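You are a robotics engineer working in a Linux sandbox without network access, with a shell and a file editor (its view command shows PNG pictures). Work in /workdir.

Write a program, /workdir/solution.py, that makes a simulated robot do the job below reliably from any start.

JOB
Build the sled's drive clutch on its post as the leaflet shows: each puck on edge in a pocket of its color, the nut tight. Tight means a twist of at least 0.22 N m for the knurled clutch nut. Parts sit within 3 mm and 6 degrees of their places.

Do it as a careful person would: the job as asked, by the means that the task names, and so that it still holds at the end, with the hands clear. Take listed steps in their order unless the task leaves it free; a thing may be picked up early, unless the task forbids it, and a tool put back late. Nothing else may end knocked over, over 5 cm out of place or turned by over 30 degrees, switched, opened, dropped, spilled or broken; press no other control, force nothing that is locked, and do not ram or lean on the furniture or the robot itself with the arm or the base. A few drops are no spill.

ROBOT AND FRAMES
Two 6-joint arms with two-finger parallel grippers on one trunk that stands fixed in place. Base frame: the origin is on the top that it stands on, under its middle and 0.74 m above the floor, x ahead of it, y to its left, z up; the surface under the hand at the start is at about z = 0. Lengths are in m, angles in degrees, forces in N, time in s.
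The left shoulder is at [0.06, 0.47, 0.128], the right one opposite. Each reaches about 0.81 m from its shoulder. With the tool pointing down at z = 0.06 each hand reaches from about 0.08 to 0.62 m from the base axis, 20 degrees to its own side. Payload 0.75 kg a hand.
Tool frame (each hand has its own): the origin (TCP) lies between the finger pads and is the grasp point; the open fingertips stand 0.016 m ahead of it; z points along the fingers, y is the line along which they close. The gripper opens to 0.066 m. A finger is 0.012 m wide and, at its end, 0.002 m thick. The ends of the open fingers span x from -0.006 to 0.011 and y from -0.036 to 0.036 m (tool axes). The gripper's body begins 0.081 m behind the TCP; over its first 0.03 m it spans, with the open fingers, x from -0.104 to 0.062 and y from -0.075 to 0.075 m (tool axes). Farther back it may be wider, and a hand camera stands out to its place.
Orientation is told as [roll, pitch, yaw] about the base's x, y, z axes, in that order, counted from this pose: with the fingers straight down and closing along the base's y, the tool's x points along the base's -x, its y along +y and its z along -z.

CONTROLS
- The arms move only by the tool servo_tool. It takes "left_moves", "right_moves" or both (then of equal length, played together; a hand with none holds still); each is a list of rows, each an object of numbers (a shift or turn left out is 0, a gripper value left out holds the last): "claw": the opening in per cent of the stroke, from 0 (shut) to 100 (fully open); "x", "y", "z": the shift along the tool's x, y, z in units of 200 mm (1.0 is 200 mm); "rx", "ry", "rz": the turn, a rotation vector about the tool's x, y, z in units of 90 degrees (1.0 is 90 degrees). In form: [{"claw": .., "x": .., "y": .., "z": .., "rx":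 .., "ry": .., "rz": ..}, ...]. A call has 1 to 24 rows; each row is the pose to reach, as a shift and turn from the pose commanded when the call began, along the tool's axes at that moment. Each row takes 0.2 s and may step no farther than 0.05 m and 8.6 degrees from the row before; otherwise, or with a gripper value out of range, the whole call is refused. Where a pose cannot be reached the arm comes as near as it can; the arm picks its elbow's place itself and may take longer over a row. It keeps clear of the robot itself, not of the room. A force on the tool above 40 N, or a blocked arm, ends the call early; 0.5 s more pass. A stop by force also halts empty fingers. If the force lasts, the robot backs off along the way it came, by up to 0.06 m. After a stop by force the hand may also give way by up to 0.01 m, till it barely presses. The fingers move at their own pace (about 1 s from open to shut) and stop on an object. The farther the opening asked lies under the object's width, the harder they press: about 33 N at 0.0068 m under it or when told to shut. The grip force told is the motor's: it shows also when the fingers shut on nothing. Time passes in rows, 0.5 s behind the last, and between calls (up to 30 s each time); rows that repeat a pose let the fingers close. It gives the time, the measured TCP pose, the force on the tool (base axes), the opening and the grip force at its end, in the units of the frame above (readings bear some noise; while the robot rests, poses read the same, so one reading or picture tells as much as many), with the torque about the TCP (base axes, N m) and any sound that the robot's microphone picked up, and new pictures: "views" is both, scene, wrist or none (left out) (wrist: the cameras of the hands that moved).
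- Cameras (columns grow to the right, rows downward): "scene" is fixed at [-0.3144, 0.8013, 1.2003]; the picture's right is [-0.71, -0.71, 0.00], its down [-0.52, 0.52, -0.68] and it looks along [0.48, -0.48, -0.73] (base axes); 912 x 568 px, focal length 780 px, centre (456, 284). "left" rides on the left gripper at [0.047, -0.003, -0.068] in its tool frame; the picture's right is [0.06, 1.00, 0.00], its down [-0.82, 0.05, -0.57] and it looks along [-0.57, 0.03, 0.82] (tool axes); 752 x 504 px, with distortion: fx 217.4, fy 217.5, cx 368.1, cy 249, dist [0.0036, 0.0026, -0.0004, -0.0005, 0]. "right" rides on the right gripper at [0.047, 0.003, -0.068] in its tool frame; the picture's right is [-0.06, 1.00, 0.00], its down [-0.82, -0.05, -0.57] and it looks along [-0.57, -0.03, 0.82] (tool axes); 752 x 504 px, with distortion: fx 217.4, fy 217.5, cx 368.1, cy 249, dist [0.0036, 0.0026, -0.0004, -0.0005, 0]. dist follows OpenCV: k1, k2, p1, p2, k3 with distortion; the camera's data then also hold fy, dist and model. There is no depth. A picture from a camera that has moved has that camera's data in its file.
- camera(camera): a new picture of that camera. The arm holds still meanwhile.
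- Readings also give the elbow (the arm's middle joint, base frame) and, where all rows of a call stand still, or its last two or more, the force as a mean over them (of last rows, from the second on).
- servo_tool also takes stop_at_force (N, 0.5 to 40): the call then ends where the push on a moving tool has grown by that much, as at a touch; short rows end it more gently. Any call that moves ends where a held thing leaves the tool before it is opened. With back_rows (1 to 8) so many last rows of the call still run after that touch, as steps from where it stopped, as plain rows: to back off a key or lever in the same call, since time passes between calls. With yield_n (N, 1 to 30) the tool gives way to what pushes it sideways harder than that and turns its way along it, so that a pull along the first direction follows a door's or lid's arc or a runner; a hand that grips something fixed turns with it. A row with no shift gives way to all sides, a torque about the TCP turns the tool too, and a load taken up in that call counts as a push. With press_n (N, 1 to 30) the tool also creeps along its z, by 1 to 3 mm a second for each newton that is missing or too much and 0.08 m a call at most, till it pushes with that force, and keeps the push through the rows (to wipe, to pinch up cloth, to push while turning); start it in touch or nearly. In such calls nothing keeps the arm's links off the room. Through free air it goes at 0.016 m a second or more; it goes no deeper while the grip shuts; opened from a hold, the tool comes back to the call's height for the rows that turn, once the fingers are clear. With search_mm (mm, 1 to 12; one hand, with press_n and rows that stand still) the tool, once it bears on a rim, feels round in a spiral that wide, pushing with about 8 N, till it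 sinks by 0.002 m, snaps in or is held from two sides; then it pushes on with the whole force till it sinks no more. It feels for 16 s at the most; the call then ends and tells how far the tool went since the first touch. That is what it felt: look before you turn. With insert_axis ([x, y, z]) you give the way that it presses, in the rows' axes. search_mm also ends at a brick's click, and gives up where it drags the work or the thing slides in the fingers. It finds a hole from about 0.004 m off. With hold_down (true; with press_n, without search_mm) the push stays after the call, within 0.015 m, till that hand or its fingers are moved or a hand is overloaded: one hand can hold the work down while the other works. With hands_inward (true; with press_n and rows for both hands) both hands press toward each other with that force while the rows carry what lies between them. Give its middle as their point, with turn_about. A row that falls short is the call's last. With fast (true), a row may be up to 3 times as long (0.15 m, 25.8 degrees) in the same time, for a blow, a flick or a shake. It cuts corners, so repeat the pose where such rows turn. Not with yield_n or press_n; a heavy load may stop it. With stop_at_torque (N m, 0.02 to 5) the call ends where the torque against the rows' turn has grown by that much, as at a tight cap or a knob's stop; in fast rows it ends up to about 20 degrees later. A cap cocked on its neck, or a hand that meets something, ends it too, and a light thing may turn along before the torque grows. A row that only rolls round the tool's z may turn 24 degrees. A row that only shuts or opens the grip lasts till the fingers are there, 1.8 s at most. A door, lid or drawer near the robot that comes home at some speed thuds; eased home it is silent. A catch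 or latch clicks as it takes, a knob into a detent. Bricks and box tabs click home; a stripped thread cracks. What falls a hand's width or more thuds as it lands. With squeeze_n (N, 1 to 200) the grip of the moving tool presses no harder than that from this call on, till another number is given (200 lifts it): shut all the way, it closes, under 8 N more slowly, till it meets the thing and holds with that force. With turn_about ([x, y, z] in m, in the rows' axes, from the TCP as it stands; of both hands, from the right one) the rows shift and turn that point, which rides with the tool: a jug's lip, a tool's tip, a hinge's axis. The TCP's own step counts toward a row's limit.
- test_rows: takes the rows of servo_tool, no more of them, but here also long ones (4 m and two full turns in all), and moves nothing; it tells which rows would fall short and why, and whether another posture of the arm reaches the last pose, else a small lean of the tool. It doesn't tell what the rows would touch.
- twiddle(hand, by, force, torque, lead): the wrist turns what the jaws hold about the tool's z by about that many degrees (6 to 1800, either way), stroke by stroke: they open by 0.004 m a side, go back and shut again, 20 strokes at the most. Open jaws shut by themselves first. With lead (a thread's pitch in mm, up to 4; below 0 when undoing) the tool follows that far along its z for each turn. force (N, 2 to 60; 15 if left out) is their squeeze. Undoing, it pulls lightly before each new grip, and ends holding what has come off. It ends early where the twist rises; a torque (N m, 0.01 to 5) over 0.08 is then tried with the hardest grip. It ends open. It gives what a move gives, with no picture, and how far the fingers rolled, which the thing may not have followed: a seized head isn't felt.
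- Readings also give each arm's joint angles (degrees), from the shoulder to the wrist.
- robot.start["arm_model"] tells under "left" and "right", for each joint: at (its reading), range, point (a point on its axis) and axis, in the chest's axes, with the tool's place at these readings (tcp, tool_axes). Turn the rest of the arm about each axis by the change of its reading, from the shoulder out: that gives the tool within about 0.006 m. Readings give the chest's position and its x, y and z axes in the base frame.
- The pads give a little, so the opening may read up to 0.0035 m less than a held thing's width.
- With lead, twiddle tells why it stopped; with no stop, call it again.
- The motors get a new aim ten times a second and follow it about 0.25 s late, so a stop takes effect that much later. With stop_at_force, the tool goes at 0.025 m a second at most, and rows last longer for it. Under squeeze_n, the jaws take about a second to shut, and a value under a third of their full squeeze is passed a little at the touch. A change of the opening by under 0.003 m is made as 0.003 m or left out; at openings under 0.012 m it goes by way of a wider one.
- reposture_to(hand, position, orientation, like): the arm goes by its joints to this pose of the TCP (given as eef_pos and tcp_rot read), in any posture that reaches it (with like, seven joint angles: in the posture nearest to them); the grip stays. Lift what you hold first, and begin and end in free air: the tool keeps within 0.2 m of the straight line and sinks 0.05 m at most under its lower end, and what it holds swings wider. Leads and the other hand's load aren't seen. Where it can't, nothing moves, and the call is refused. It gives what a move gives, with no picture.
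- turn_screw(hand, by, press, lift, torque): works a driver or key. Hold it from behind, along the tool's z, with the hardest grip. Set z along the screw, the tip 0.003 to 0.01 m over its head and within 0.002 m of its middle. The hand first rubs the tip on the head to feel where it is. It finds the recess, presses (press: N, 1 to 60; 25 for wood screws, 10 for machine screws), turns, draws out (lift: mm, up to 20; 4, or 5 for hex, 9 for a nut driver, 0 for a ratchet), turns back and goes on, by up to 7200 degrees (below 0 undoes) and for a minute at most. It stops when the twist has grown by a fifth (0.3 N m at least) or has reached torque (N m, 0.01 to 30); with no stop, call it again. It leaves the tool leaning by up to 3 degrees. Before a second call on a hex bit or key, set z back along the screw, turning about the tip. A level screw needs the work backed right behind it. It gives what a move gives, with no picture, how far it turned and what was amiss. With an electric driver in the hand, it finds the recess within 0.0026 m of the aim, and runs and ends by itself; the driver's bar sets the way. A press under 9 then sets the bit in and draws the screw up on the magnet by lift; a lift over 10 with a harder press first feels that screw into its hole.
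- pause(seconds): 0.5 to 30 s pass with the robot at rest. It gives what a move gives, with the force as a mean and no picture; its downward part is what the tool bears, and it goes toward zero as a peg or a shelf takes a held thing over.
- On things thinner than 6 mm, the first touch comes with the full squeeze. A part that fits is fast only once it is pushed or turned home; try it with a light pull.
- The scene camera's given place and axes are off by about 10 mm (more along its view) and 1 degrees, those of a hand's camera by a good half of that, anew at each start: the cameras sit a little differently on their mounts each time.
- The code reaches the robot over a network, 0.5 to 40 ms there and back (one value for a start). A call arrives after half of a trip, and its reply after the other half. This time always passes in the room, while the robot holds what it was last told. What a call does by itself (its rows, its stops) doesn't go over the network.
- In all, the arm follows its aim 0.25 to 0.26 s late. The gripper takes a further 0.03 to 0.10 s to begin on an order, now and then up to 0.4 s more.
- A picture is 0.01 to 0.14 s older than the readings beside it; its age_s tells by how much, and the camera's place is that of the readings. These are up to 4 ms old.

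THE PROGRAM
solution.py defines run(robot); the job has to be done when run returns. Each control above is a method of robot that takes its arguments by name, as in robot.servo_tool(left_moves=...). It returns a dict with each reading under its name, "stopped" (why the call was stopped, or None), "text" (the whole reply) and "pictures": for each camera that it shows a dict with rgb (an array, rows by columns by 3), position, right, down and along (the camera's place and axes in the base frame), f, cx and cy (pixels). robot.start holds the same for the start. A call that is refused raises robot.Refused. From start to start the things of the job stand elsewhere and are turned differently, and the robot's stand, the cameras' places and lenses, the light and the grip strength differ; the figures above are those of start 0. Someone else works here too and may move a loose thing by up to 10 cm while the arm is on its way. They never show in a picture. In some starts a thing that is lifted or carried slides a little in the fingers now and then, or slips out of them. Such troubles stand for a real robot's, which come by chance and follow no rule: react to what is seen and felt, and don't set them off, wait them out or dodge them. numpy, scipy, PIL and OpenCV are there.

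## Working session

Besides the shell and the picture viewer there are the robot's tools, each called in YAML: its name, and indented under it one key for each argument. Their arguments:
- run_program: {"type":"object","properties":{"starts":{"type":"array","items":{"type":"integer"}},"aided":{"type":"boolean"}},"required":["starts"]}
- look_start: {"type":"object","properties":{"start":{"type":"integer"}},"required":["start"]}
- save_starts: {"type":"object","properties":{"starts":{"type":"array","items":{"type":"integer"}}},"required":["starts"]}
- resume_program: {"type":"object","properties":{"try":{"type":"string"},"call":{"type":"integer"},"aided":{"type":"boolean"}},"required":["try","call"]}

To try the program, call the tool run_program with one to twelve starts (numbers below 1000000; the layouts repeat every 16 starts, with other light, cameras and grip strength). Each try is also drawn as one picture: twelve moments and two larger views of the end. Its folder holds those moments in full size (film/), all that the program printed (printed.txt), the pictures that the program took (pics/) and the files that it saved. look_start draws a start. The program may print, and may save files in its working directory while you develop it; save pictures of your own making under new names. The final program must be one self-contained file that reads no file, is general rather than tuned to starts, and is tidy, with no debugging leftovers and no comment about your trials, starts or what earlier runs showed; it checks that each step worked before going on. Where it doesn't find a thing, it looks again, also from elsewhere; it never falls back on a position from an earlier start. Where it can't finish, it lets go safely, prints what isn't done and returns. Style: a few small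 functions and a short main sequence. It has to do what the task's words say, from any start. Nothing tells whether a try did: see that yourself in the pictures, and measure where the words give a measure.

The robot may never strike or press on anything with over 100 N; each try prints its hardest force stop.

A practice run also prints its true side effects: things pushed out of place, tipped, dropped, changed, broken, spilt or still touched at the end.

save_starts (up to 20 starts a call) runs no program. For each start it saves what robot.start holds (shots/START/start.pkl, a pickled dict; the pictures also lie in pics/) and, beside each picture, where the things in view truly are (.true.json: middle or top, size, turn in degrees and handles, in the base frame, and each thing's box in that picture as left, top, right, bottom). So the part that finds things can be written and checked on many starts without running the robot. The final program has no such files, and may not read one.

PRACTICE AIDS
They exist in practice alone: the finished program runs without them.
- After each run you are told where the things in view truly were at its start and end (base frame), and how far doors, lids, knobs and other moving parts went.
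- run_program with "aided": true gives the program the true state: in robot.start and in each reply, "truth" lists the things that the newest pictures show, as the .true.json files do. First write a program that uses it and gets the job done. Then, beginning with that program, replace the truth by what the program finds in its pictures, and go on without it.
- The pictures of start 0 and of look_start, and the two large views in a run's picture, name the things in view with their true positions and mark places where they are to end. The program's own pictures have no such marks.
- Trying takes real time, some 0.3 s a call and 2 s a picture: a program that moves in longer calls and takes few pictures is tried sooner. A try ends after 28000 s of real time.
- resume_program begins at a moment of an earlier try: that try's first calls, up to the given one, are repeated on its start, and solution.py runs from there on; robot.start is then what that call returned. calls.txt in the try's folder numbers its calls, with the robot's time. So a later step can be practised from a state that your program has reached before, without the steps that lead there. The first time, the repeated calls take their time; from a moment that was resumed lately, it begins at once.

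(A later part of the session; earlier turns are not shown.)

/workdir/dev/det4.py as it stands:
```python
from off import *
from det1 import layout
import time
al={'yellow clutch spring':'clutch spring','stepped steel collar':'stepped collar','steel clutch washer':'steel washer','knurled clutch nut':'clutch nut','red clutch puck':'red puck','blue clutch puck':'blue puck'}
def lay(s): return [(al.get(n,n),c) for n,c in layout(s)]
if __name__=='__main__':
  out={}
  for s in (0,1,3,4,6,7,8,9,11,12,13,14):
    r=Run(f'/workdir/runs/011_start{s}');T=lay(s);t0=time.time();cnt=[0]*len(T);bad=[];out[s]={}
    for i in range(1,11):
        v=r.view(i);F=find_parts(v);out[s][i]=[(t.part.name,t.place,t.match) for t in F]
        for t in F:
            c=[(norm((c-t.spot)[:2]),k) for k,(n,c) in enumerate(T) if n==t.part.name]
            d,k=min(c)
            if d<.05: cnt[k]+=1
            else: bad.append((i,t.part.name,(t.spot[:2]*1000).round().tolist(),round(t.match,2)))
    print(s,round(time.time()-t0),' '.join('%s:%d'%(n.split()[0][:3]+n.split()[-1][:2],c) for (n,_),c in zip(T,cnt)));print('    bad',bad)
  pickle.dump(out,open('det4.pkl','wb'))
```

run_program:
  starts: [104,105,2055,2045,2048,113,115,116,117,124,123,127]
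  aided: true

```text
start 104: the program ran to its end; ended at 1701 s after 778 calls; force stops 0; side effects: none; picture: runs/043_start104/film.png
truly, at the start (base frame, m): bronze bushing middle [0.201, 0.129, 0.011], turned 5.0 degrees; white thrust washer middle [0.514, 0.055, 0.016], turned -86.0 degrees; sliding sheave middle [0.356, 0.458, 0.026], turned 4.0 degrees; black spring seat middle [0.515, -0.03, 0.016], turned -90.0 degrees; black spring seat middle [0.515, -0.105, 0.016], turned -90.0 degrees; yellow clutch spring middle [0.24, 0.247, 0.012], turned -73.0 degrees; red clutch puck middle [0.305, 0.045, 0.019], turned -180.0 degrees; blue clutch puck middle [0.305, -0.051, 0.019], turned -180.0 degrees; red clutch puck middle [0.305, -0.003, 0.019], turned -180.0 degrees; blue clutch puck middle [0.305, -0.147, 0.019], turned -180.0 degrees; red clutch puck middle [0.305, -0.099, 0.019], turned -180.0 degrees; blue clutch puck middle [0.305, -0.195, 0.019], turned -180.0 degrees; stepped steel collar middle [0.42, 0.037, 0.009], turned -2.0 degrees; clutch cover middle [0.536, 0.567, 0.008], turned 97.0 degrees; steel clutch washer middle [0.515, -0.175, 0.016], turned -90.0 degrees; knurled clutch nut middle [0.137, 0.07, 0.008], turned -105.0 degrees
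truly, at the end (base frame, m): bronze bushing middle [0.35, 0.18, 0.047], turned 25.0 degrees; sliding sheave middle [0.35, 0.181, 0.088], turned -54.0 degrees; clutch cover middle [0.35, 0.18, 0.124], turned 22.0 degrees; steel clutch washer middle [0.35, 0.18, 0.134], turned -166.0 degrees; knurled clutch nut middle [0.35, 0.18, 0.144], turned -125.0 degrees; wheel middle [0.35, -0.68, 0.17], turned -90.0 degrees; axle spacer middle [0.35, -0.68, 0.137], turned -90.0 degrees; wheel middle [0.35, -0.68, 0.104], turned -90.0 degrees; cracked wheel middle [0.45, -0.42, 0.022], turned -90.0 degrees; axle spacer middle [0.35, -0.68, 0.071], turned -90.0 degrees; wheel middle [0.35, -0.68, 0.038], turned -90.0 degrees
Mishap: the black spring seat isn't between the fingers
The clutch is built and its nut is tight.
cpu 81 calls 778 time 1701 checkpoint [16]

start 105: the program ran to its end; ended at 2045 s after 922 calls; force stops 0; side effects: none; picture: runs/043_start105/film.png
truly, at the start (base frame, m): bronze bushing middle [0.151, 0.024, 0.011], turned 161.0 degrees; white thrust washer middle [0.415, -0.055, 0.016], turned -90.0 degrees; sliding sheave middle [0.096, 0.246, 0.026], turned -4.0 degrees; black spring seat middle [0.416, -0.123, 0.016], turned -89.0 degrees; black spring seat middle [0.415, -0.205, 0.016], turned -90.0 degrees; yellow clutch spring middle [0.143, 0.113, 0.012], turned 101.0 degrees; red clutch puck middle [0.205, -0.055, 0.019], turned -180.0 degrees; blue clutch puck middle [0.205, -0.151, 0.019], turned -180.0 degrees; red clutch puck middle [0.205, -0.103, 0.019], turned -180.0 degrees; blue clutch puck middle [0.205, -0.247, 0.019], turned -180.0 degrees; red clutch puck middle [0.205, -0.199, 0.019], turned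 -180.0 degrees; blue clutch puck middle [0.205, -0.295, 0.019], turned -180.0 degrees; stepped steel collar middle [0.505, -0.194, 0.009], turned -74.0 degrees; clutch cover middle [0.346, 0.467, 0.008], turned 169.0 degrees; steel clutch washer middle [0.415, -0.275, 0.016], turned -90.0 degrees; knurled clutch nut middle [0.276, -0.361, 0.008], turned 104.0 degrees
truly, at the end (base frame, m): sliding sheave middle [0.25, 0.08, 0.088], turned -30.0 degrees; clutch cover middle [0.251, 0.08, 0.124], turned 58.0 degrees; steel clutch washer middle [0.25, 0.079, 0.134], turned 144.0 degrees; knurled clutch nut middle [0.25, 0.08, 0.144], turned -6.0 degrees; cracked wheel middle [0.35, -0.52, 0.022], turned -90.0 degrees; wheel middle [0.25, -0.78, 0.17], turned -90.0 degrees; axle spacer middle [0.25, -0.78, 0.137], turned -90.0 degrees; wheel middle [0.25, -0.78, 0.104], turned -90.0 degrees; axle leaflet middle [0.564, -0.61, 0.133], turned -90.0 degrees; axle spacer middle [0.25, -0.78, 0.071], turned -90.0 degrees; clutch leaflet middle [0.562, 0.182, 0.133], turned -91.0 degrees; wheel middle [0.25, -0.78, 0.038], turned -90.0 degrees
Mishap: the black spring seat isn't where it was
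The clutch is built and its nut is tight.
cpu 93 calls 922 time 2045 checkpoint [16]

start 2055: the program ran to its end; ended at 1221 s after 387 calls; force stops 0; side effects: none; picture: runs/043_start2055/film.png
truly, at the start (base frame, m): bronze bushing middle [0.318, 0.037, 0.011], turned -83.0 degrees; white thrust washer middle [0.465, 0.095, 0.016], turned -90.0 degrees; sliding sheave middle [0.242, 0.555, 0.026], turned -27.0 degrees; black spring seat middle [0.465, 0.02, 0.016], turned -90.0 degrees; black spring seat middle [0.468, -0.055, 0.016], turned -86.0 degrees; yellow clutch spring middle [0.235, 0.4, 0.012], turned -103.0 degrees; red clutch puck middle [0.255, 0.095, 0.019], turned -180.0 degrees; blue clutch puck middle [0.255, -0.001, 0.019], turned -180.0 degrees; red clutch puck middle [0.255, 0.047, 0.019], turned -180.0 degrees; blue clutch puck middle [0.255, -0.097, 0.019], turned -180.0 degrees; red clutch puck middle [0.255, -0.049, 0.019], turned -180.0 degrees; blue clutch puck middle [0.255, -0.145, 0.019], turned -180.0 degrees; stepped steel collar middle [0.264, -0.236, 0.009], turned 175.0 degrees; clutch cover middle [0.451, 0.571, 0.008], turned -84.0 degrees; steel clutch washer middle [0.465, -0.125, 0.016], turned -90.0 degrees; knurled clutch nut middle [0.33, -0.038, 0.008], turned -118.0 degrees
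truly, at the end (base frame, m): bronze bushing middle [0.3, 0.231, 0.047], turned -69.0 degrees; sliding sheave middle [0.3, 0.23, 0.088], turned -78.0 degrees; black spring seat middle [0.427, 0.087, 0.005], turned -121.0 degrees; yellow clutch spring middle [0.301, 0.23, 0.096], turned -126.0 degrees; red clutch puck middle [0.255, 0.095, 0.019], turned -180.0 degrees; blue clutch puck middle [0.255, -0.001, 0.019], turned -180.0 degrees; red clutch puck middle [0.255, 0.047, 0.019], turned -180.0 degrees; blue clutch puck middle [0.255, -0.097, 0.019], turned -180.0 degrees; red clutch puck middle [0.255, -0.049, 0.019], turned -180.0 degrees; blue clutch puck middle [0.255, -0.145, 0.019], turned -180.0 degrees; stepped steel collar middle [0.264, -0.236, 0.009], turned 175.0 degrees; clutch cover middle [0.451, 0.571, 0.008], turned -84.0 degrees; steel clutch washer middle [0.465, -0.125, 0.016], turned -90.0 degrees; knurled clutch nut middle [0.33, -0.038, 0.008], turned -118.0 degrees; wheel middle [0.3, -0.63, 0.17], turned -90.0 degrees; wheel middle [0.3, -0.63, 0.104], turned -90.0 degrees
Mishap: the sliding sheave isn't where it was
Mishap: the left arm was stopped in row 6 (left hand): the held thing left the tool
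Mishap: the black spring seat isn't between the fingers
Mishap: the black spring seat isn't between the fingers
Mishap: the black spring seat isn't between the fingers
Stopped, because the black spring seat can't be found. Not done: black spring seat, red puck, blue puck, red puck, blue puck, red puck, blue puck, stepped collar, clutch cover, steel washer, clutch nut, tightening the nut.
cpu 393 calls 387 time 1221 checkpoint [5]

start 2045: the program ran to its end; ended at 2207 s after 992 calls; force stops 0; side effects: none; picture: runs/043_start2045/film.png
truly, at the start (base frame, m): bronze bushing middle [0.126, 0.075, 0.011], turned -78.0 degrees; white thrust washer middle [0.464, -0.104, 0.016], turned -92.0 degrees; sliding sheave middle [0.133, 0.273, 0.026], turned 66.0 degrees; black spring seat middle [0.465, -0.18, 0.016], turned -90.0 degrees; black spring seat middle [0.465, -0.255, 0.016], turned -90.0 degrees; yellow clutch spring middle [0.404, -0.018, 0.012], turned 116.0 degrees; red clutch puck middle [0.255, -0.105, 0.019], turned -180.0 degrees; blue clutch puck middle [0.255, -0.201, 0.019], turned -180.0 degrees; red clutch puck middle [0.255, -0.153, 0.019], turned -180.0 degrees; blue clutch puck middle [0.255, -0.297, 0.019], turned -180.0 degrees; red clutch puck middle [0.255, -0.249, 0.019], turned -180.0 degrees; blue clutch puck middle [0.255, -0.345, 0.019], turned -180.0 degrees; stepped steel collar middle [0.326, -0.418, 0.009], turned -18.0 degrees; clutch cover middle [0.434, 0.327, 0.008], turned -15.0 degrees; steel clutch washer middle [0.465, -0.325, 0.016], turned -90.0 degrees; knurled clutch nut middle [0.383, -0.219, 0.008], turned -126.0 degrees
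truly, at the end (base frame, m): sliding sheave middle [0.3, 0.031, 0.088], turned 61.0 degrees; clutch cover middle [0.299, 0.031, 0.124], turned -69.0 degrees; steel clutch washer middle [0.3, 0.031, 0.134], turned 129.0 degrees; knurled clutch nut middle [0.3, 0.03, 0.144], turned 24.0 degrees; cracked wheel middle [0.4, -0.57, 0.022], turned -90.0 degrees; wheel middle [0.3, -0.83, 0.17], turned -90.0 degrees; axle spacer middle [0.3, -0.83, 0.137], turned -90.0 degrees
Mishap: the bronze bushing isn't where it was
Mishap: the white thrust washer has caught on the post
The clutch is built and its nut is tight.
cpu 95 calls 992 time 2206 checkpoint [16]

start 2048: the program ran to its end; ended at 1684 s after 766 calls; force stops 0; side effects: none; picture: runs/043_start2048/film.png
truly, at the start (base frame, m): bronze bushing middle [0.447, 0.05, 0.011], turned -55.0 degrees; white thrust washer middle [0.515, 0.045, 0.016], turned -90.0 degrees; sliding sheave middle [0.239, 0.357, 0.026], turned 67.0 degrees; black spring seat middle [0.515, -0.03, 0.016], turned -90.0 degrees; black spring seat middle [0.515, -0.105, 0.016], turned -90.0 degrees; yellow clutch spring middle [0.482, 0.141, 0.012], turned -32.0 degrees; red clutch puck middle [0.305, 0.045, 0.019], turned -180.0 degrees; blue clutch puck middle [0.305, -0.051, 0.019], turned -180.0 degrees; red clutch puck middle [0.305, -0.003, 0.019], turned -180.0 degrees; blue clutch puck middle [0.305, -0.147, 0.019], turned -180.0 degrees; red clutch puck middle [0.305, -0.099, 0.019], turned -180.0 degrees; blue clutch puck middle [0.305, -0.195, 0.019], turned -180.0 degrees; stepped steel collar middle [0.477, -0.285, 0.009], turned 59.0 degrees; clutch cover middle [0.521, 0.541, 0.008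], turned 95.0 degrees; steel clutch washer middle [0.515, -0.175, 0.016], turned -90.0 degrees; knurled clutch nut middle [0.194, -0.069, 0.008], turned -102.0 degrees
truly, at the end (base frame, m): bronze bushing middle [0.349, 0.18, 0.047], turned -56.0 degrees; sliding sheave middle [0.35, 0.18, 0.088], turned 41.0 degrees; clutch cover middle [0.351, 0.181, 0.124], turned 26.0 degrees; steel clutch washer middle [0.351, 0.18, 0.134], turned 137.0 degrees; knurled clutch nut middle [0.35, 0.18, 0.144], turned -112.0 degrees; wheel middle [0.35, -0.68, 0.17], turned -90.0 degrees; wheel middle [0.35, -0.68, 0.104], turned -90.0 degrees; cracked wheel middle [0.45, -0.42, 0.022], turned -90.0 degrees; wheel middle [0.35, -0.68, 0.038], turned -90.0 degrees
Mishap: the white thrust washer has caught on the post
Mishap: the right arm was stopped in row 7 (right hand): the held thing left the tool
The clutch is built and its nut is tight.
cpu 75 calls 766 time 1684 checkpoint [16]

start 113: the program ran to its end; ended at 2247 s after 950 calls; force stops 0; side effects: none; picture: runs/043_start113/film.png
truly, at the start (base frame, m): bronze bushing middle [0.141, 0.101, 0.011], turned -106.0 degrees; white thrust washer middle [0.465, -0.055, 0.016], turned -90.0 degrees; sliding sheave middle [0.205, 0.331, 0.026], turned 66.0 degrees; black spring seat middle [0.465, -0.13, 0.016], turned -90.0 degrees; black spring seat middle [0.463, -0.206, 0.016], turned -93.0 degrees; yellow clutch spring middle [0.378, 0.195, 0.012], turned 58.0 degrees; red clutch puck middle [0.255, -0.055, 0.019], turned -180.0 degrees; blue clutch puck middle [0.255, -0.151, 0.019], turned -180.0 degrees; red clutch puck middle [0.255, -0.103, 0.019], turned -180.0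 degrees; blue clutch puck middle [0.255, -0.247, 0.019], turned -180.0 degrees; red clutch puck middle [0.255, -0.199, 0.019], turned -180.0 degrees; blue clutch puck middle [0.255, -0.295, 0.019], turned -180.0 degrees; stepped steel collar middle [0.159, -0.233, 0.009], turned 9.0 degrees; clutch cover middle [0.553, 0.423, 0.008], turned 63.0 degrees; steel clutch washer middle [0.466, -0.28, 0.016], turned -90.0 degrees; knurled clutch nut middle [0.326, -0.017, 0.008], turned 42.0 degrees
truly, at the end (base frame, m): sliding sheave middle [0.3, 0.08, 0.088], turned 31.0 degrees; clutch cover middle [0.3, 0.081, 0.124], turned -12.0 degrees; steel clutch washer middle [0.3, 0.081, 0.134], turned 112.0 degrees; knurled clutch nut middle [0.3, 0.08, 0.144], turned -41.0 degrees; cracked wheel middle [0.4, -0.52, 0.022], turned -90.0 degrees; wheel middle [0.3, -0.78, 0.17], turned -90.0 degrees; axle spacer middle [0.3, -0.78, 0.137], turned -90.0 degrees; wheel middle [0.3, -0.78, 0.104], turned -90.0 degrees; axle spacer middle [0.3, -0.78, 0.071], turned -90.0 degrees; wheel middle [0.3, -0.78, 0.038], turned -90.0 degrees
Mishap: the white thrust washer isn't where it was
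Mishap: the left arm was stopped in row 6 (left hand): the held thing left the tool
The clutch is built and its nut is tight.
cpu 112 calls 950 time 2247 checkpoint [16]

start 115: the program ran to its end; ended at 1106 s after 292 calls; force stops 0; side effects: none; picture: runs/043_start115/film.png
truly, at the start (base frame, m): bronze bushing middle [0.242, 0.234, 0.011], turned 4.0 degrees; white thrust washer middle [0.515, 0.045, 0.016], turned -90.0 degrees; sliding sheave middle [0.286, 0.399, 0.026], turned -128.0 degrees; black spring seat middle [0.515, -0.03, 0.016], turned -90.0 degrees; black spring seat middle [0.515, -0.105, 0.016], turned -90.0 degrees; yellow clutch spring middle [0.477, 0.192, 0.012], turned 85.0 degrees; red clutch puck middle [0.305, 0.045, 0.019], turned -180.0 degrees; blue clutch puck middle [0.305, -0.051, 0.019], turned -180.0 degrees; red clutch puck middle [0.305, -0.003, 0.019], turned -180.0 degrees; blue clutch puck middle [0.305, -0.147, 0.019], turned -180.0 degrees; red clutch puck middle [0.305, -0.099, 0.019], turned -180.0 degrees; blue clutch puck middle [0.305, -0.195, 0.019], turned -180.0 degrees; stepped steel collar middle [0.456, -0.275, 0.009], turned 68.0 degrees; clutch cover middle [0.602, 0.528, 0.008], turned 118.0 degrees; steel clutch washer middle [0.515, -0.175, 0.016], turned -90.0 degrees; knurled clutch nut middle [0.294, -0.286, 0.008], turned 61.0 degrees
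truly, at the end (base frame, m): bronze bushing middle [0.242, 0.234, 0.011], turned 4.0 degrees; white thrust washer middle [0.515, 0.045, 0.016], turned -90.0 degrees; sliding sheave middle [0.286, 0.399, 0.026], turned -128.0 degrees; black spring seat middle [0.515, -0.03, 0.016], turned -90.0 degrees; black spring seat middle [0.515, -0.105, 0.016], turned -90.0 degrees; yellow clutch spring middle [0.477, 0.192, 0.012], turned 85.0 degrees; red clutch puck middle [0.305, 0.045, 0.019], turned -180.0 degrees; blue clutch puck middle [0.305, -0.051, 0.019], turned -180.0 degrees; red clutch puck middle [0.305, -0.003, 0.019], turned -180.0 degrees; blue clutch puck middle [0.305, -0.147, 0.019], turned -180.0 degrees; red clutch puck middle [0.305, -0.099, 0.019], turned -180.0 degrees; blue clutch puck middle [0.305, -0.195, 0.019], turned -180.0 degrees; stepped steel collar middle [0.456, -0.275, 0.009], turned 68.0 degrees; clutch cover middle [0.602, 0.528, 0.008], turned 118.0 degrees; steel clutch washer middle [0.515, -0.175, 0.016], turned -90.0 degrees; knurled clutch nut middle [0.294, -0.286, 0.008], turned 61.0 degrees
Mishap: the steel washer has no room around it
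Mishap: the black spring seat has no room around it
Mishap: the steel washer has no room around it
Mishap: the black spring seat has no room around it
Mishap: the steel washer has no room around it
Mishap: the black spring seat has no room around it
Mishap: the black spring seat has no room around it
Mishap: the black spring seat has no room around it
Mishap: the black spring seat has no room around it
Stopped, because the black spring seat can't be found. Not done: bronze bushing, white thrust washer, sliding sheave, black spring seat, clutch spring, black spring seat, red puck, blue puck, red puck, blue puck, red puck, blue puck, stepped collar, clutch cover, steel washer, clutch nut, tightening the nut.
cpu 329 calls 292 time 1106 checkpoint []

start 116: the program ran to its end; ended at 1826 s after 817 calls; force stops 0; side effects: none; picture: runs/043_start116/film.png
truly, at the start (base frame, m): bronze bushing middle [0.219, 0.25, 0.011], turned -119.0 degrees; white thrust washer middle [0.465, -0.005, 0.016], turned -90.0 degrees; sliding sheave middle [0.336, 0.415, 0.026], turned -9.0 degrees; black spring seat middle [0.462, -0.077, 0.016], turned -88.0 degrees; black spring seat middle [0.46, -0.147, 0.016], turned -89.0 degrees; yellow clutch spring middle [0.414, 0.232, 0.012], turned -19.0 degrees; red clutch puck middle [0.255, -0.005, 0.019], turned -180.0 degrees; blue clutch puck middle [0.255, -0.101, 0.019], turned -180.0 degrees; red clutch puck middle [0.255, -0.053, 0.019], turned -180.0 degrees; blue clutch puck middle [0.255, -0.197, 0.019], turned -180.0 degrees; red clutch puck middle [0.255, -0.149, 0.019], turned -180.0 degrees; blue clutch puck middle [0.255, -0.245, 0.019], turned -180.0 degrees; stepped steel collar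 middle [0.121, 0.074, 0.009], turned -50.0 degrees; clutch cover middle [0.565, 0.483, 0.008], turned 68.0 degrees; steel clutch washer middle [0.465, -0.225, 0.016], turned -90.0 degrees; knurled clutch nut middle [0.148, -0.278, 0.008], turned 64.0 degrees
truly, at the end (base frame, m): sliding sheave middle [0.3, 0.13, 0.088], turned -81.0 degrees; clutch cover middle [0.3, 0.129, 0.124], turned -17.0 degrees; steel clutch washer middle [0.3, 0.13, 0.134], turned 107.0 degrees; knurled clutch nut middle [0.3, 0.13, 0.144], turned -101.0 degrees; cracked wheel middle [0.4, -0.47, 0.022], turned -90.0 degrees; wheel middle [0.3, -0.73, 0.17], turned -90.0 degrees; wheel middle [0.3, -0.73, 0.104], turned -90.0 degrees; wheel middle [0.3, -0.73, 0.038], turned -90.0 degrees; axle leaflet middle [0.614, -0.56, 0.133], turned -90.0 degrees
The clutch is built and its nut is tight.
cpu 84 calls 817 time 1826 checkpoint [16]

start 117: the program ran to its end; ended at 1753 s after 782 calls; force stops 0; side effects: none; picture: runs/043_start117/film.png
truly, at the start (base frame, m): bronze bushing middle [0.155, 0.193, 0.011], turned -44.0 degrees; white thrust washer middle [0.465, 0.095, 0.016], turned -90.0 degrees; sliding sheave middle [0.358, 0.525, 0.026], turned -68.0 degrees; black spring seat middle [0.465, 0.02, 0.016], turned -90.0 degrees; black spring seat middle [0.463, -0.058, 0.016], turned -91.0 degrees; yellow clutch spring middle [0.439, 0.226, 0.012], turned 127.0 degrees; red clutch puck middle [0.255, 0.095, 0.019], turned -180.0 degrees; blue clutch puck middle [0.255, -0.001, 0.019], turned -180.0 degrees; red clutch puck middle [0.255, 0.047, 0.019], turned -180.0 degrees; blue clutch puck middle [0.255, -0.097, 0.019], turned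 -180.0 degrees; red clutch puck middle [0.255, -0.049, 0.019], turned -180.0 degrees; blue clutch puck middle [0.255, -0.145, 0.019], turned -180.0 degrees; stepped steel collar middle [0.152, 0.098, 0.009], turned -87.0 degrees; clutch cover middle [0.56, 0.556, 0.008], turned -96.0 degrees; steel clutch washer middle [0.465, -0.125, 0.016], turned -90.0 degrees; knurled clutch nut middle [0.263, -0.219, 0.008], turned 129.0 degrees
truly, at the end (base frame, m): sliding sheave middle [0.299, 0.23, 0.088], turned -147.0 degrees; clutch cover middle [0.299, 0.23, 0.124], turned -173.0 degrees; steel clutch washer middle [0.3, 0.231, 0.134], turned 106.0 degrees; knurled clutch nut middle [0.3, 0.23, 0.144], turned -22.0 degrees; wheel middle [0.3, -0.63, 0.17], turned -90.0 degrees; wheel middle [0.3, -0.63, 0.104], turned -90.0 degrees; cracked wheel middle [0.4, -0.37, 0.022], turned -90.0 degrees; wheel middle [0.3, -0.63, 0.038], turned -90.0 degrees; axle leaflet middle [0.614, -0.46, 0.133], turned -90.0 degrees
The clutch is built and its nut is tight.
cpu 93 calls 782 time 1754 checkpoint [16]

start 124: the program ran to its end; ended at 2184 s after 934 calls; force stops 0; side effects: none; picture: runs/043_start124/film.png
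truly, at the start (base frame, m): bronze bushing middle [0.398, 0.18, 0.011], turned 49.0 degrees; white thrust washer middle [0.515, -0.055, 0.016], turned -90.0 degrees; sliding sheave middle [0.243, 0.301, 0.026], turned -69.0 degrees; black spring seat middle [0.515, -0.13, 0.016], turned -90.0 degrees; black spring seat middle [0.515, -0.205, 0.016], turned -90.0 degrees; yellow clutch spring middle [0.5, 0.143, 0.012], turned -11.0 degrees; red clutch puck middle [0.305, -0.055, 0.019], turned -180.0 degrees; blue clutch puck middle [0.305, -0.151, 0.019], turned -180.0 degrees; red clutch puck middle [0.305, -0.103, 0.019], turned -180.0 degrees; blue clutch puck middle [0.305, -0.247, 0.019], turned -180.0 degrees; red clutch puck middle [0.305, -0.199, 0.019], turned -180.0 degrees; blue clutch puck middle [0.305, -0.295, 0.019], turned -180.0 degrees; stepped steel collar middle [0.678, -0.33, 0.009], turned -5.0 degrees; clutch cover middle [0.584, 0.466, 0.008], turned -146.0 degrees; steel clutch washer middle [0.515, -0.275, 0.016], turned -90.0 degrees; knurled clutch nut middle [0.445, -0.035, 0.008], turned -87.0 degrees
truly, at the end (base frame, m): sliding sheave middle [0.35, 0.08, 0.088], turned -105.0 degrees; clutch cover middle [0.35, 0.079, 0.124], turned 133.0 degrees; steel clutch washer middle [0.35, 0.079, 0.134], turned -121.0 degrees; knurled clutch nut middle [0.35, 0.08, 0.144], turned -139.0 degrees; cracked wheel middle [0.45, -0.52, 0.022], turned -90.0 degrees; wheel middle [0.35, -0.78, 0.17], turned -90.0 degrees; wheel middle [0.35, -0.78, 0.104], turned -90.0 degrees
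Mishap: the white thrust washer isn't where it was
Mishap: the white thrust washer isn't between the fingers
Mishap: the left arm was stopped in row 1 (left hand): the held thing left the tool
The clutch is built and its nut is tight.
cpu 96 calls 934 time 2184 checkpoint [16]

start 123: the program ran to its end; ended at 1902 s after 833 calls; force stops 0; side effects: none; picture: runs/043_start123/film.png
truly, at the start (base frame, m): bronze bushing middle [0.314, 0.055, 0.011], turned 85.0 degrees; white thrust washer middle [0.415, -0.005, 0.016], turned -90.0 degrees; sliding sheave middle [0.198, 0.291, 0.026], turned 1.0 degrees; black spring seat middle [0.419, -0.071, 0.016], turned -87.0 degrees; black spring seat middle [0.415, -0.155, 0.016], turned -90.0 degrees; yellow clutch spring middle [0.392, 0.163, 0.012], turned -136.0 degrees; red clutch puck middle [0.205, -0.005, 0.019], turned -180.0 degrees; blue clutch puck middle [0.205, -0.101, 0.019], turned -180.0 degrees; red clutch puck middle [0.205, -0.053, 0.019], turned -180.0 degrees; blue clutch puck middle [0.205, -0.197, 0.019], turned -180.0 degrees; red clutch puck middle [0.205, -0.149, 0.019], turned -180.0 degrees; blue clutch puck middle [0.205, -0.245, 0.019], turned -180.0 degrees; stepped steel collar middle [0.132, 0.052, 0.009], turned -121.0 degrees; clutch cover middle [0.373, 0.503, 0.008], turned 116.0 degrees; steel clutch washer middle [0.415, -0.225, 0.016], turned -90.0 degrees; knurled clutch nut middle [0.317, -0.25, 0.008], turned 126.0 degrees
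truly, at the end (base frame, m): sliding sheave middle [0.25, 0.13, 0.088], turned -26.0 degrees; clutch cover middle [0.25, 0.131, 0.124], turned 27.0 degrees; steel clutch washer middle [0.25, 0.129, 0.134], turned -158.0 degrees; knurled clutch nut middle [0.25, 0.13, 0.144], turned 4.0 degrees; cracked wheel middle [0.35, -0.47, 0.022], turned -90.0 degrees; wheel middle [0.25, -0.73, 0.17], turned -90.0 degrees; axle spacer middle [0.25, -0.73, 0.137], turned -90.0 degrees; wheel middle [0.25, -0.73, 0.104], turned -90.0 degrees; axle leaflet middle [0.564, -0.56, 0.133], turned -90.0 degrees; wheel middle [0.25, -0.73, 0.038], turned -90.0 degrees
Mishap: the black spring seat isn't where it was
Mishap: the blue puck isn't where it was
The clutch is built and its nut is tight.
cpu 106 calls 833 time 1902 checkpoint [16]

start 127: the program ran to its end; ended at 1694 s after 756 calls; force stops 0; side effects: none; picture: runs/043_start127/film.png
truly, at the start (base frame, m): bronze bushing middle [0.402, 0.093, 0.011], turned -67.0 degrees; white thrust washer middle [0.515, 0.045, 0.016], turned -90.0 degrees; sliding sheave middle [0.256, 0.43, 0.026], turned -85.0 degrees; black spring seat middle [0.515, -0.03, 0.016], turned -90.0 degrees; black spring seat middle [0.515, -0.105, 0.016], turned -90.0 degrees; yellow clutch spring middle [0.511, 0.16, 0.012], turned 26.0 degrees; red clutch puck middle [0.305, 0.045, 0.019], turned -180.0 degrees; blue clutch puck middle [0.305, -0.051, 0.019], turned -180.0 degrees; red clutch puck middle [0.305, -0.003, 0.019], turned -180.0 degrees; blue clutch puck middle [0.305, -0.147, 0.019], turned -180.0 degrees; red clutch puck middle [0.305, -0.099, 0.019], turned -180.0 degrees; blue clutch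 puck middle [0.305, -0.195, 0.019], turned -180.0 degrees; stepped steel collar middle [0.391, -0.005, 0.009], turned 54.0 degrees; clutch cover middle [0.595, 0.542, 0.008], turned -148.0 degrees; steel clutch washer middle [0.515, -0.175, 0.016], turned -90.0 degrees; knurled clutch nut middle [0.223, -0.013, 0.008], turned -136.0 degrees
truly, at the end (base frame, m): bronze bushing middle [0.35, 0.18, 0.047], turned -67.0 degrees; sliding sheave middle [0.35, 0.18, 0.088], turned -134.0 degrees; clutch cover middle [0.35, 0.181, 0.124], turned 148.0 degrees; steel clutch washer middle [0.35, 0.181, 0.134], turned 131.0 degrees; knurled clutch nut middle [0.35, 0.18, 0.144], turned -160.0 degrees; wheel middle [0.35, -0.68, 0.17], turned -90.0 degrees; cracked wheel middle [0.45, -0.42, 0.022], turned -90.0 degrees; wheel middle [0.35, -0.68, 0.104], turned -90.0 degrees; axle spacer middle [0.35, -0.68, 0.071], turned -90.0 degrees; wheel middle [0.35, -0.68, 0.038], turned -90.0 degrees
Mishap: the clutch cover isn't where it was
The clutch is built and its nut is tight.
cpu 82 calls 756 time 1694 checkpoint [16]
```

```bash
cd /workdir/dev; head -20 ../runs/043_start115/dev.txt | cut -c1-200; grep -n "held thing left" -B6 -A30 ../runs/043_start2055/dev.txt | cut -c1-200 | tail -40; cat det5.py | head -20
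```

```text
  stack #11 [352.3 184.8   1.4] tilt [-0.2  0.1] yaw -0.0 m0.65
  stack #12 [351.  185.4  -0.4] tilt [-0.5  0. ] yaw 0.0 m0.78
  stack #13 [351.1 185.    0.2] tilt [-0.1 -0.2] yaw -0.0 m0.71
  stack #14 [352.2 185.4   0.6] tilt [-0.   0.3] yaw 0.0 m0.71
  stack #15 [351.7 186.4  -0.3] tilt [-0.4  0.4] yaw 0.0 m0.77
  stack #16 [352.  184.6  -0.5] tilt [ 0.1 -0.1] yaw 0.0 m0.76
  MISHAP 46 the steel washer has no room around it
  found #20 steel washer [ 526.3 -174.1   13.2] tilt 0 m0.69 TRUE [ 515 -175] z14 tilt0
  MISHAP 62 the black spring seat has no room around it
  found #23 black spring seat [521.4 -98.9  17. ] tilt 0 m0.58 TRUE [ 515 -105] z14 tilt0
  MISHAP 75 the steel washer has no room around it
  found #26 steel washer [ 525.5 -173.4   13.3] tilt 0 m0.69 TRUE [ 515 -175] z14 tilt0
  MISHAP 88 the black spring seat has no room around it
  found #29 black spring seat [521.6 -99.1  16.3] tilt 0 m0.59 TRUE [ 515 -105] z14 tilt0
  MISHAP 101 the steel washer has no room around it
  found #31 steel washer [507.1  81.1  22.2] tilt 67 m0.54 TRUE [ 515 -175] z14 tilt0
  MISHAP 111 the black spring seat has no room around it
  found #45 black spring seat [817.9 217.4  17.6] tilt 0 m0.45 TRUE [515 -30] z14 tilt0
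  MISHAP 171 the black spring seat has no room around it
  found #48 black spring seat [818.8 226.   18.7] tilt 0 m0.43 TRUE [515 -30] z14 tilt0
86-  checkpoint ===== 5 call 181 t 400
87-  seen #45 black spring seat [470.4 -52.2  17.6] tilt 1 m0.68 TRUE [468 -55] z14 tilt0
88-  gripped right [-0.4 -0.  -2.9] open 52.5 tipz 14.7 lean 10 F21
89-  aside right [120.   5.   1.] got [120.4   5.6   5.9] [-0.4  0.2 -0.7]
90-  seen #46 black spring seat [118.5   1.6   1. ] tilt 0 m0.60 TRUE [116   6] z0 tilt0
91-  gripped left [ 1.3  0.  -0.1] open 51.9 tipz 1.0 lean 0 F21
92:   !! 217 servo_tool stopped in row 6 (left hand): the held thing left the tool; the commanded pose is now the measured one []
93:  MISHAP 217 the left arm was stopped in row 6 (left hand): the held thing left the tool
94-  stack #47 [306.  224.4   0.2] tilt [-0.1 -0.2] yaw 11.3 m0.58
95-  seated #47 black spring seat [-0.5 -1.3 -1.5] a3 m0.51 TRUE [300 230] z80 tilt0
96-  stack #48 [306.2 224.7   0.1] tilt [-0.2 -0.1] yaw 11.7 m0.58
97-  seated #48 black spring seat [ 0.4 -1.4 -5.1] a5 m0.49 TRUE [300 230] z80 tilt0
98-  stack #49 [305.9 223.8   0.2] tilt [-0.1 -0. ] yaw 11.4 m0.61
99-  seated #49 black spring seat [-1.  -0.3 -2.8] a2 m0.47 TRUE [300 230] z80 tilt0
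100-  caught #51 [305.9 223.1 108.7] tilt 0 m0.52 merit 0.37
101-  caught #51 [332.5 263.3  93.8] tilt 0 m0.26 merit 0.11
102-  caught #52 [305.5 223.4 106.6] tilt 0 m0.43 merit 0.28
103-  caught #52 [261.8 225.1  93.6] tilt 0 m0.23 merit 0.23
104-  caught #53 [305.3 225.5 120.9] tilt 0 m0.39 merit 0.24
105-  caught #53 [264.7 200.1  89.9] tilt 0 m0.26 merit 0.26
106-  caught #54 [305.7 223.3 106.8] tilt 0 m0.54 merit 0.39
107-  caught #54 [356.6 219.4  81.4] tilt 0 m0.25 merit 0.25
108-  found #56 black spring seat [427.9  81.8  15.3] tilt 20 m0.51 TRUE [430  89] z-3 tilt16
109-  seen #57 black spring seat [433.1  82.   12.8] tilt 0 m0.55 TRUE [430  89] z-3 tilt16
110-  seen #58 black spring seat [433.8  82.4  10.8] tilt 1 m0.49 TRUE [430  89] z-3 tilt16
111-  MISHAP 254 the black spring seat isn't between the fingers
112-  found #59 black spring seat [423.3  80.1  18.4] tilt 0 m0.50 TRUE [427  87] z-1 tilt6
113-  seen #60 black spring seat [427.6  88.5   8.4] tilt 3 m0.52 TRUE [427  87] z-1 tilt6
114-  MISHAP 268 the black spring seat isn't between the fingers
115-  found #61 black spring seat [423.9  80.5  17. ] tilt 0 m0.47 TRUE [427  87] z-1 tilt6
116-  seen #62 black spring seat [429.4  79.3   6.3] tilt 3 m0.49 TRUE [427  87] z-1 tilt6
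117-  MISHAP 286 the black spring seat isn't between the fingers
118-  caught #67 [306.  223.  109.4] tilt 0 m0.51 merit 0.36
119-  caught #67 [333.5 262.4  87. ] tilt 0 m0.25 merit 0.10
120-  caught #68 [304.6 225.9 106.8] tilt 0 m0.51 merit 0.36
121-  caught #68 [261.7 224.4 106. ] tilt 0 m0.23 merit 0.23
122-  caught #69 [306.1 222.9 110.8] tilt 0 m0.42 merit 0.27
123-  caught #69 [265.5 200.5  91. ] tilt 0 m0.26 merit 0.11
from off import *
from det4 import lay
import time
def arms_of(r):
    out=[]
    for side in ('left','right'):
        a=fake_arm(side);V=[v for v in r.views if v['side']==side][:5];a.mount=inv(V[0]['hand'])@V[0]['camera'];a.opening=V[0]['opening'];a.grey=r.grey(side)
        out.append((a,[(r.pic(v['index']),v['joints']) for v in V]))
    return out
if __name__=='__main__':
  out={}
  for s in (0,1,3,4,6,7,8,9,11,12,13,14)[int(sys.argv[1])::2]:
    r=Run(f'/workdir/runs/011_start{s}');T=lay(s);t0=time.time();cnt=[0]*len(T);bad=[];errs=[];known={}
    for a,shots in arms_of(r):
      for rise,least in ((.024,.55),(.009,.45),(.006,.45)):
        a.sightings=[];F=[]
        for sh in shots:
            v=a.view_of(*sh)
            for t in find_parts(v,rise):
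                F.append((v,t))
```

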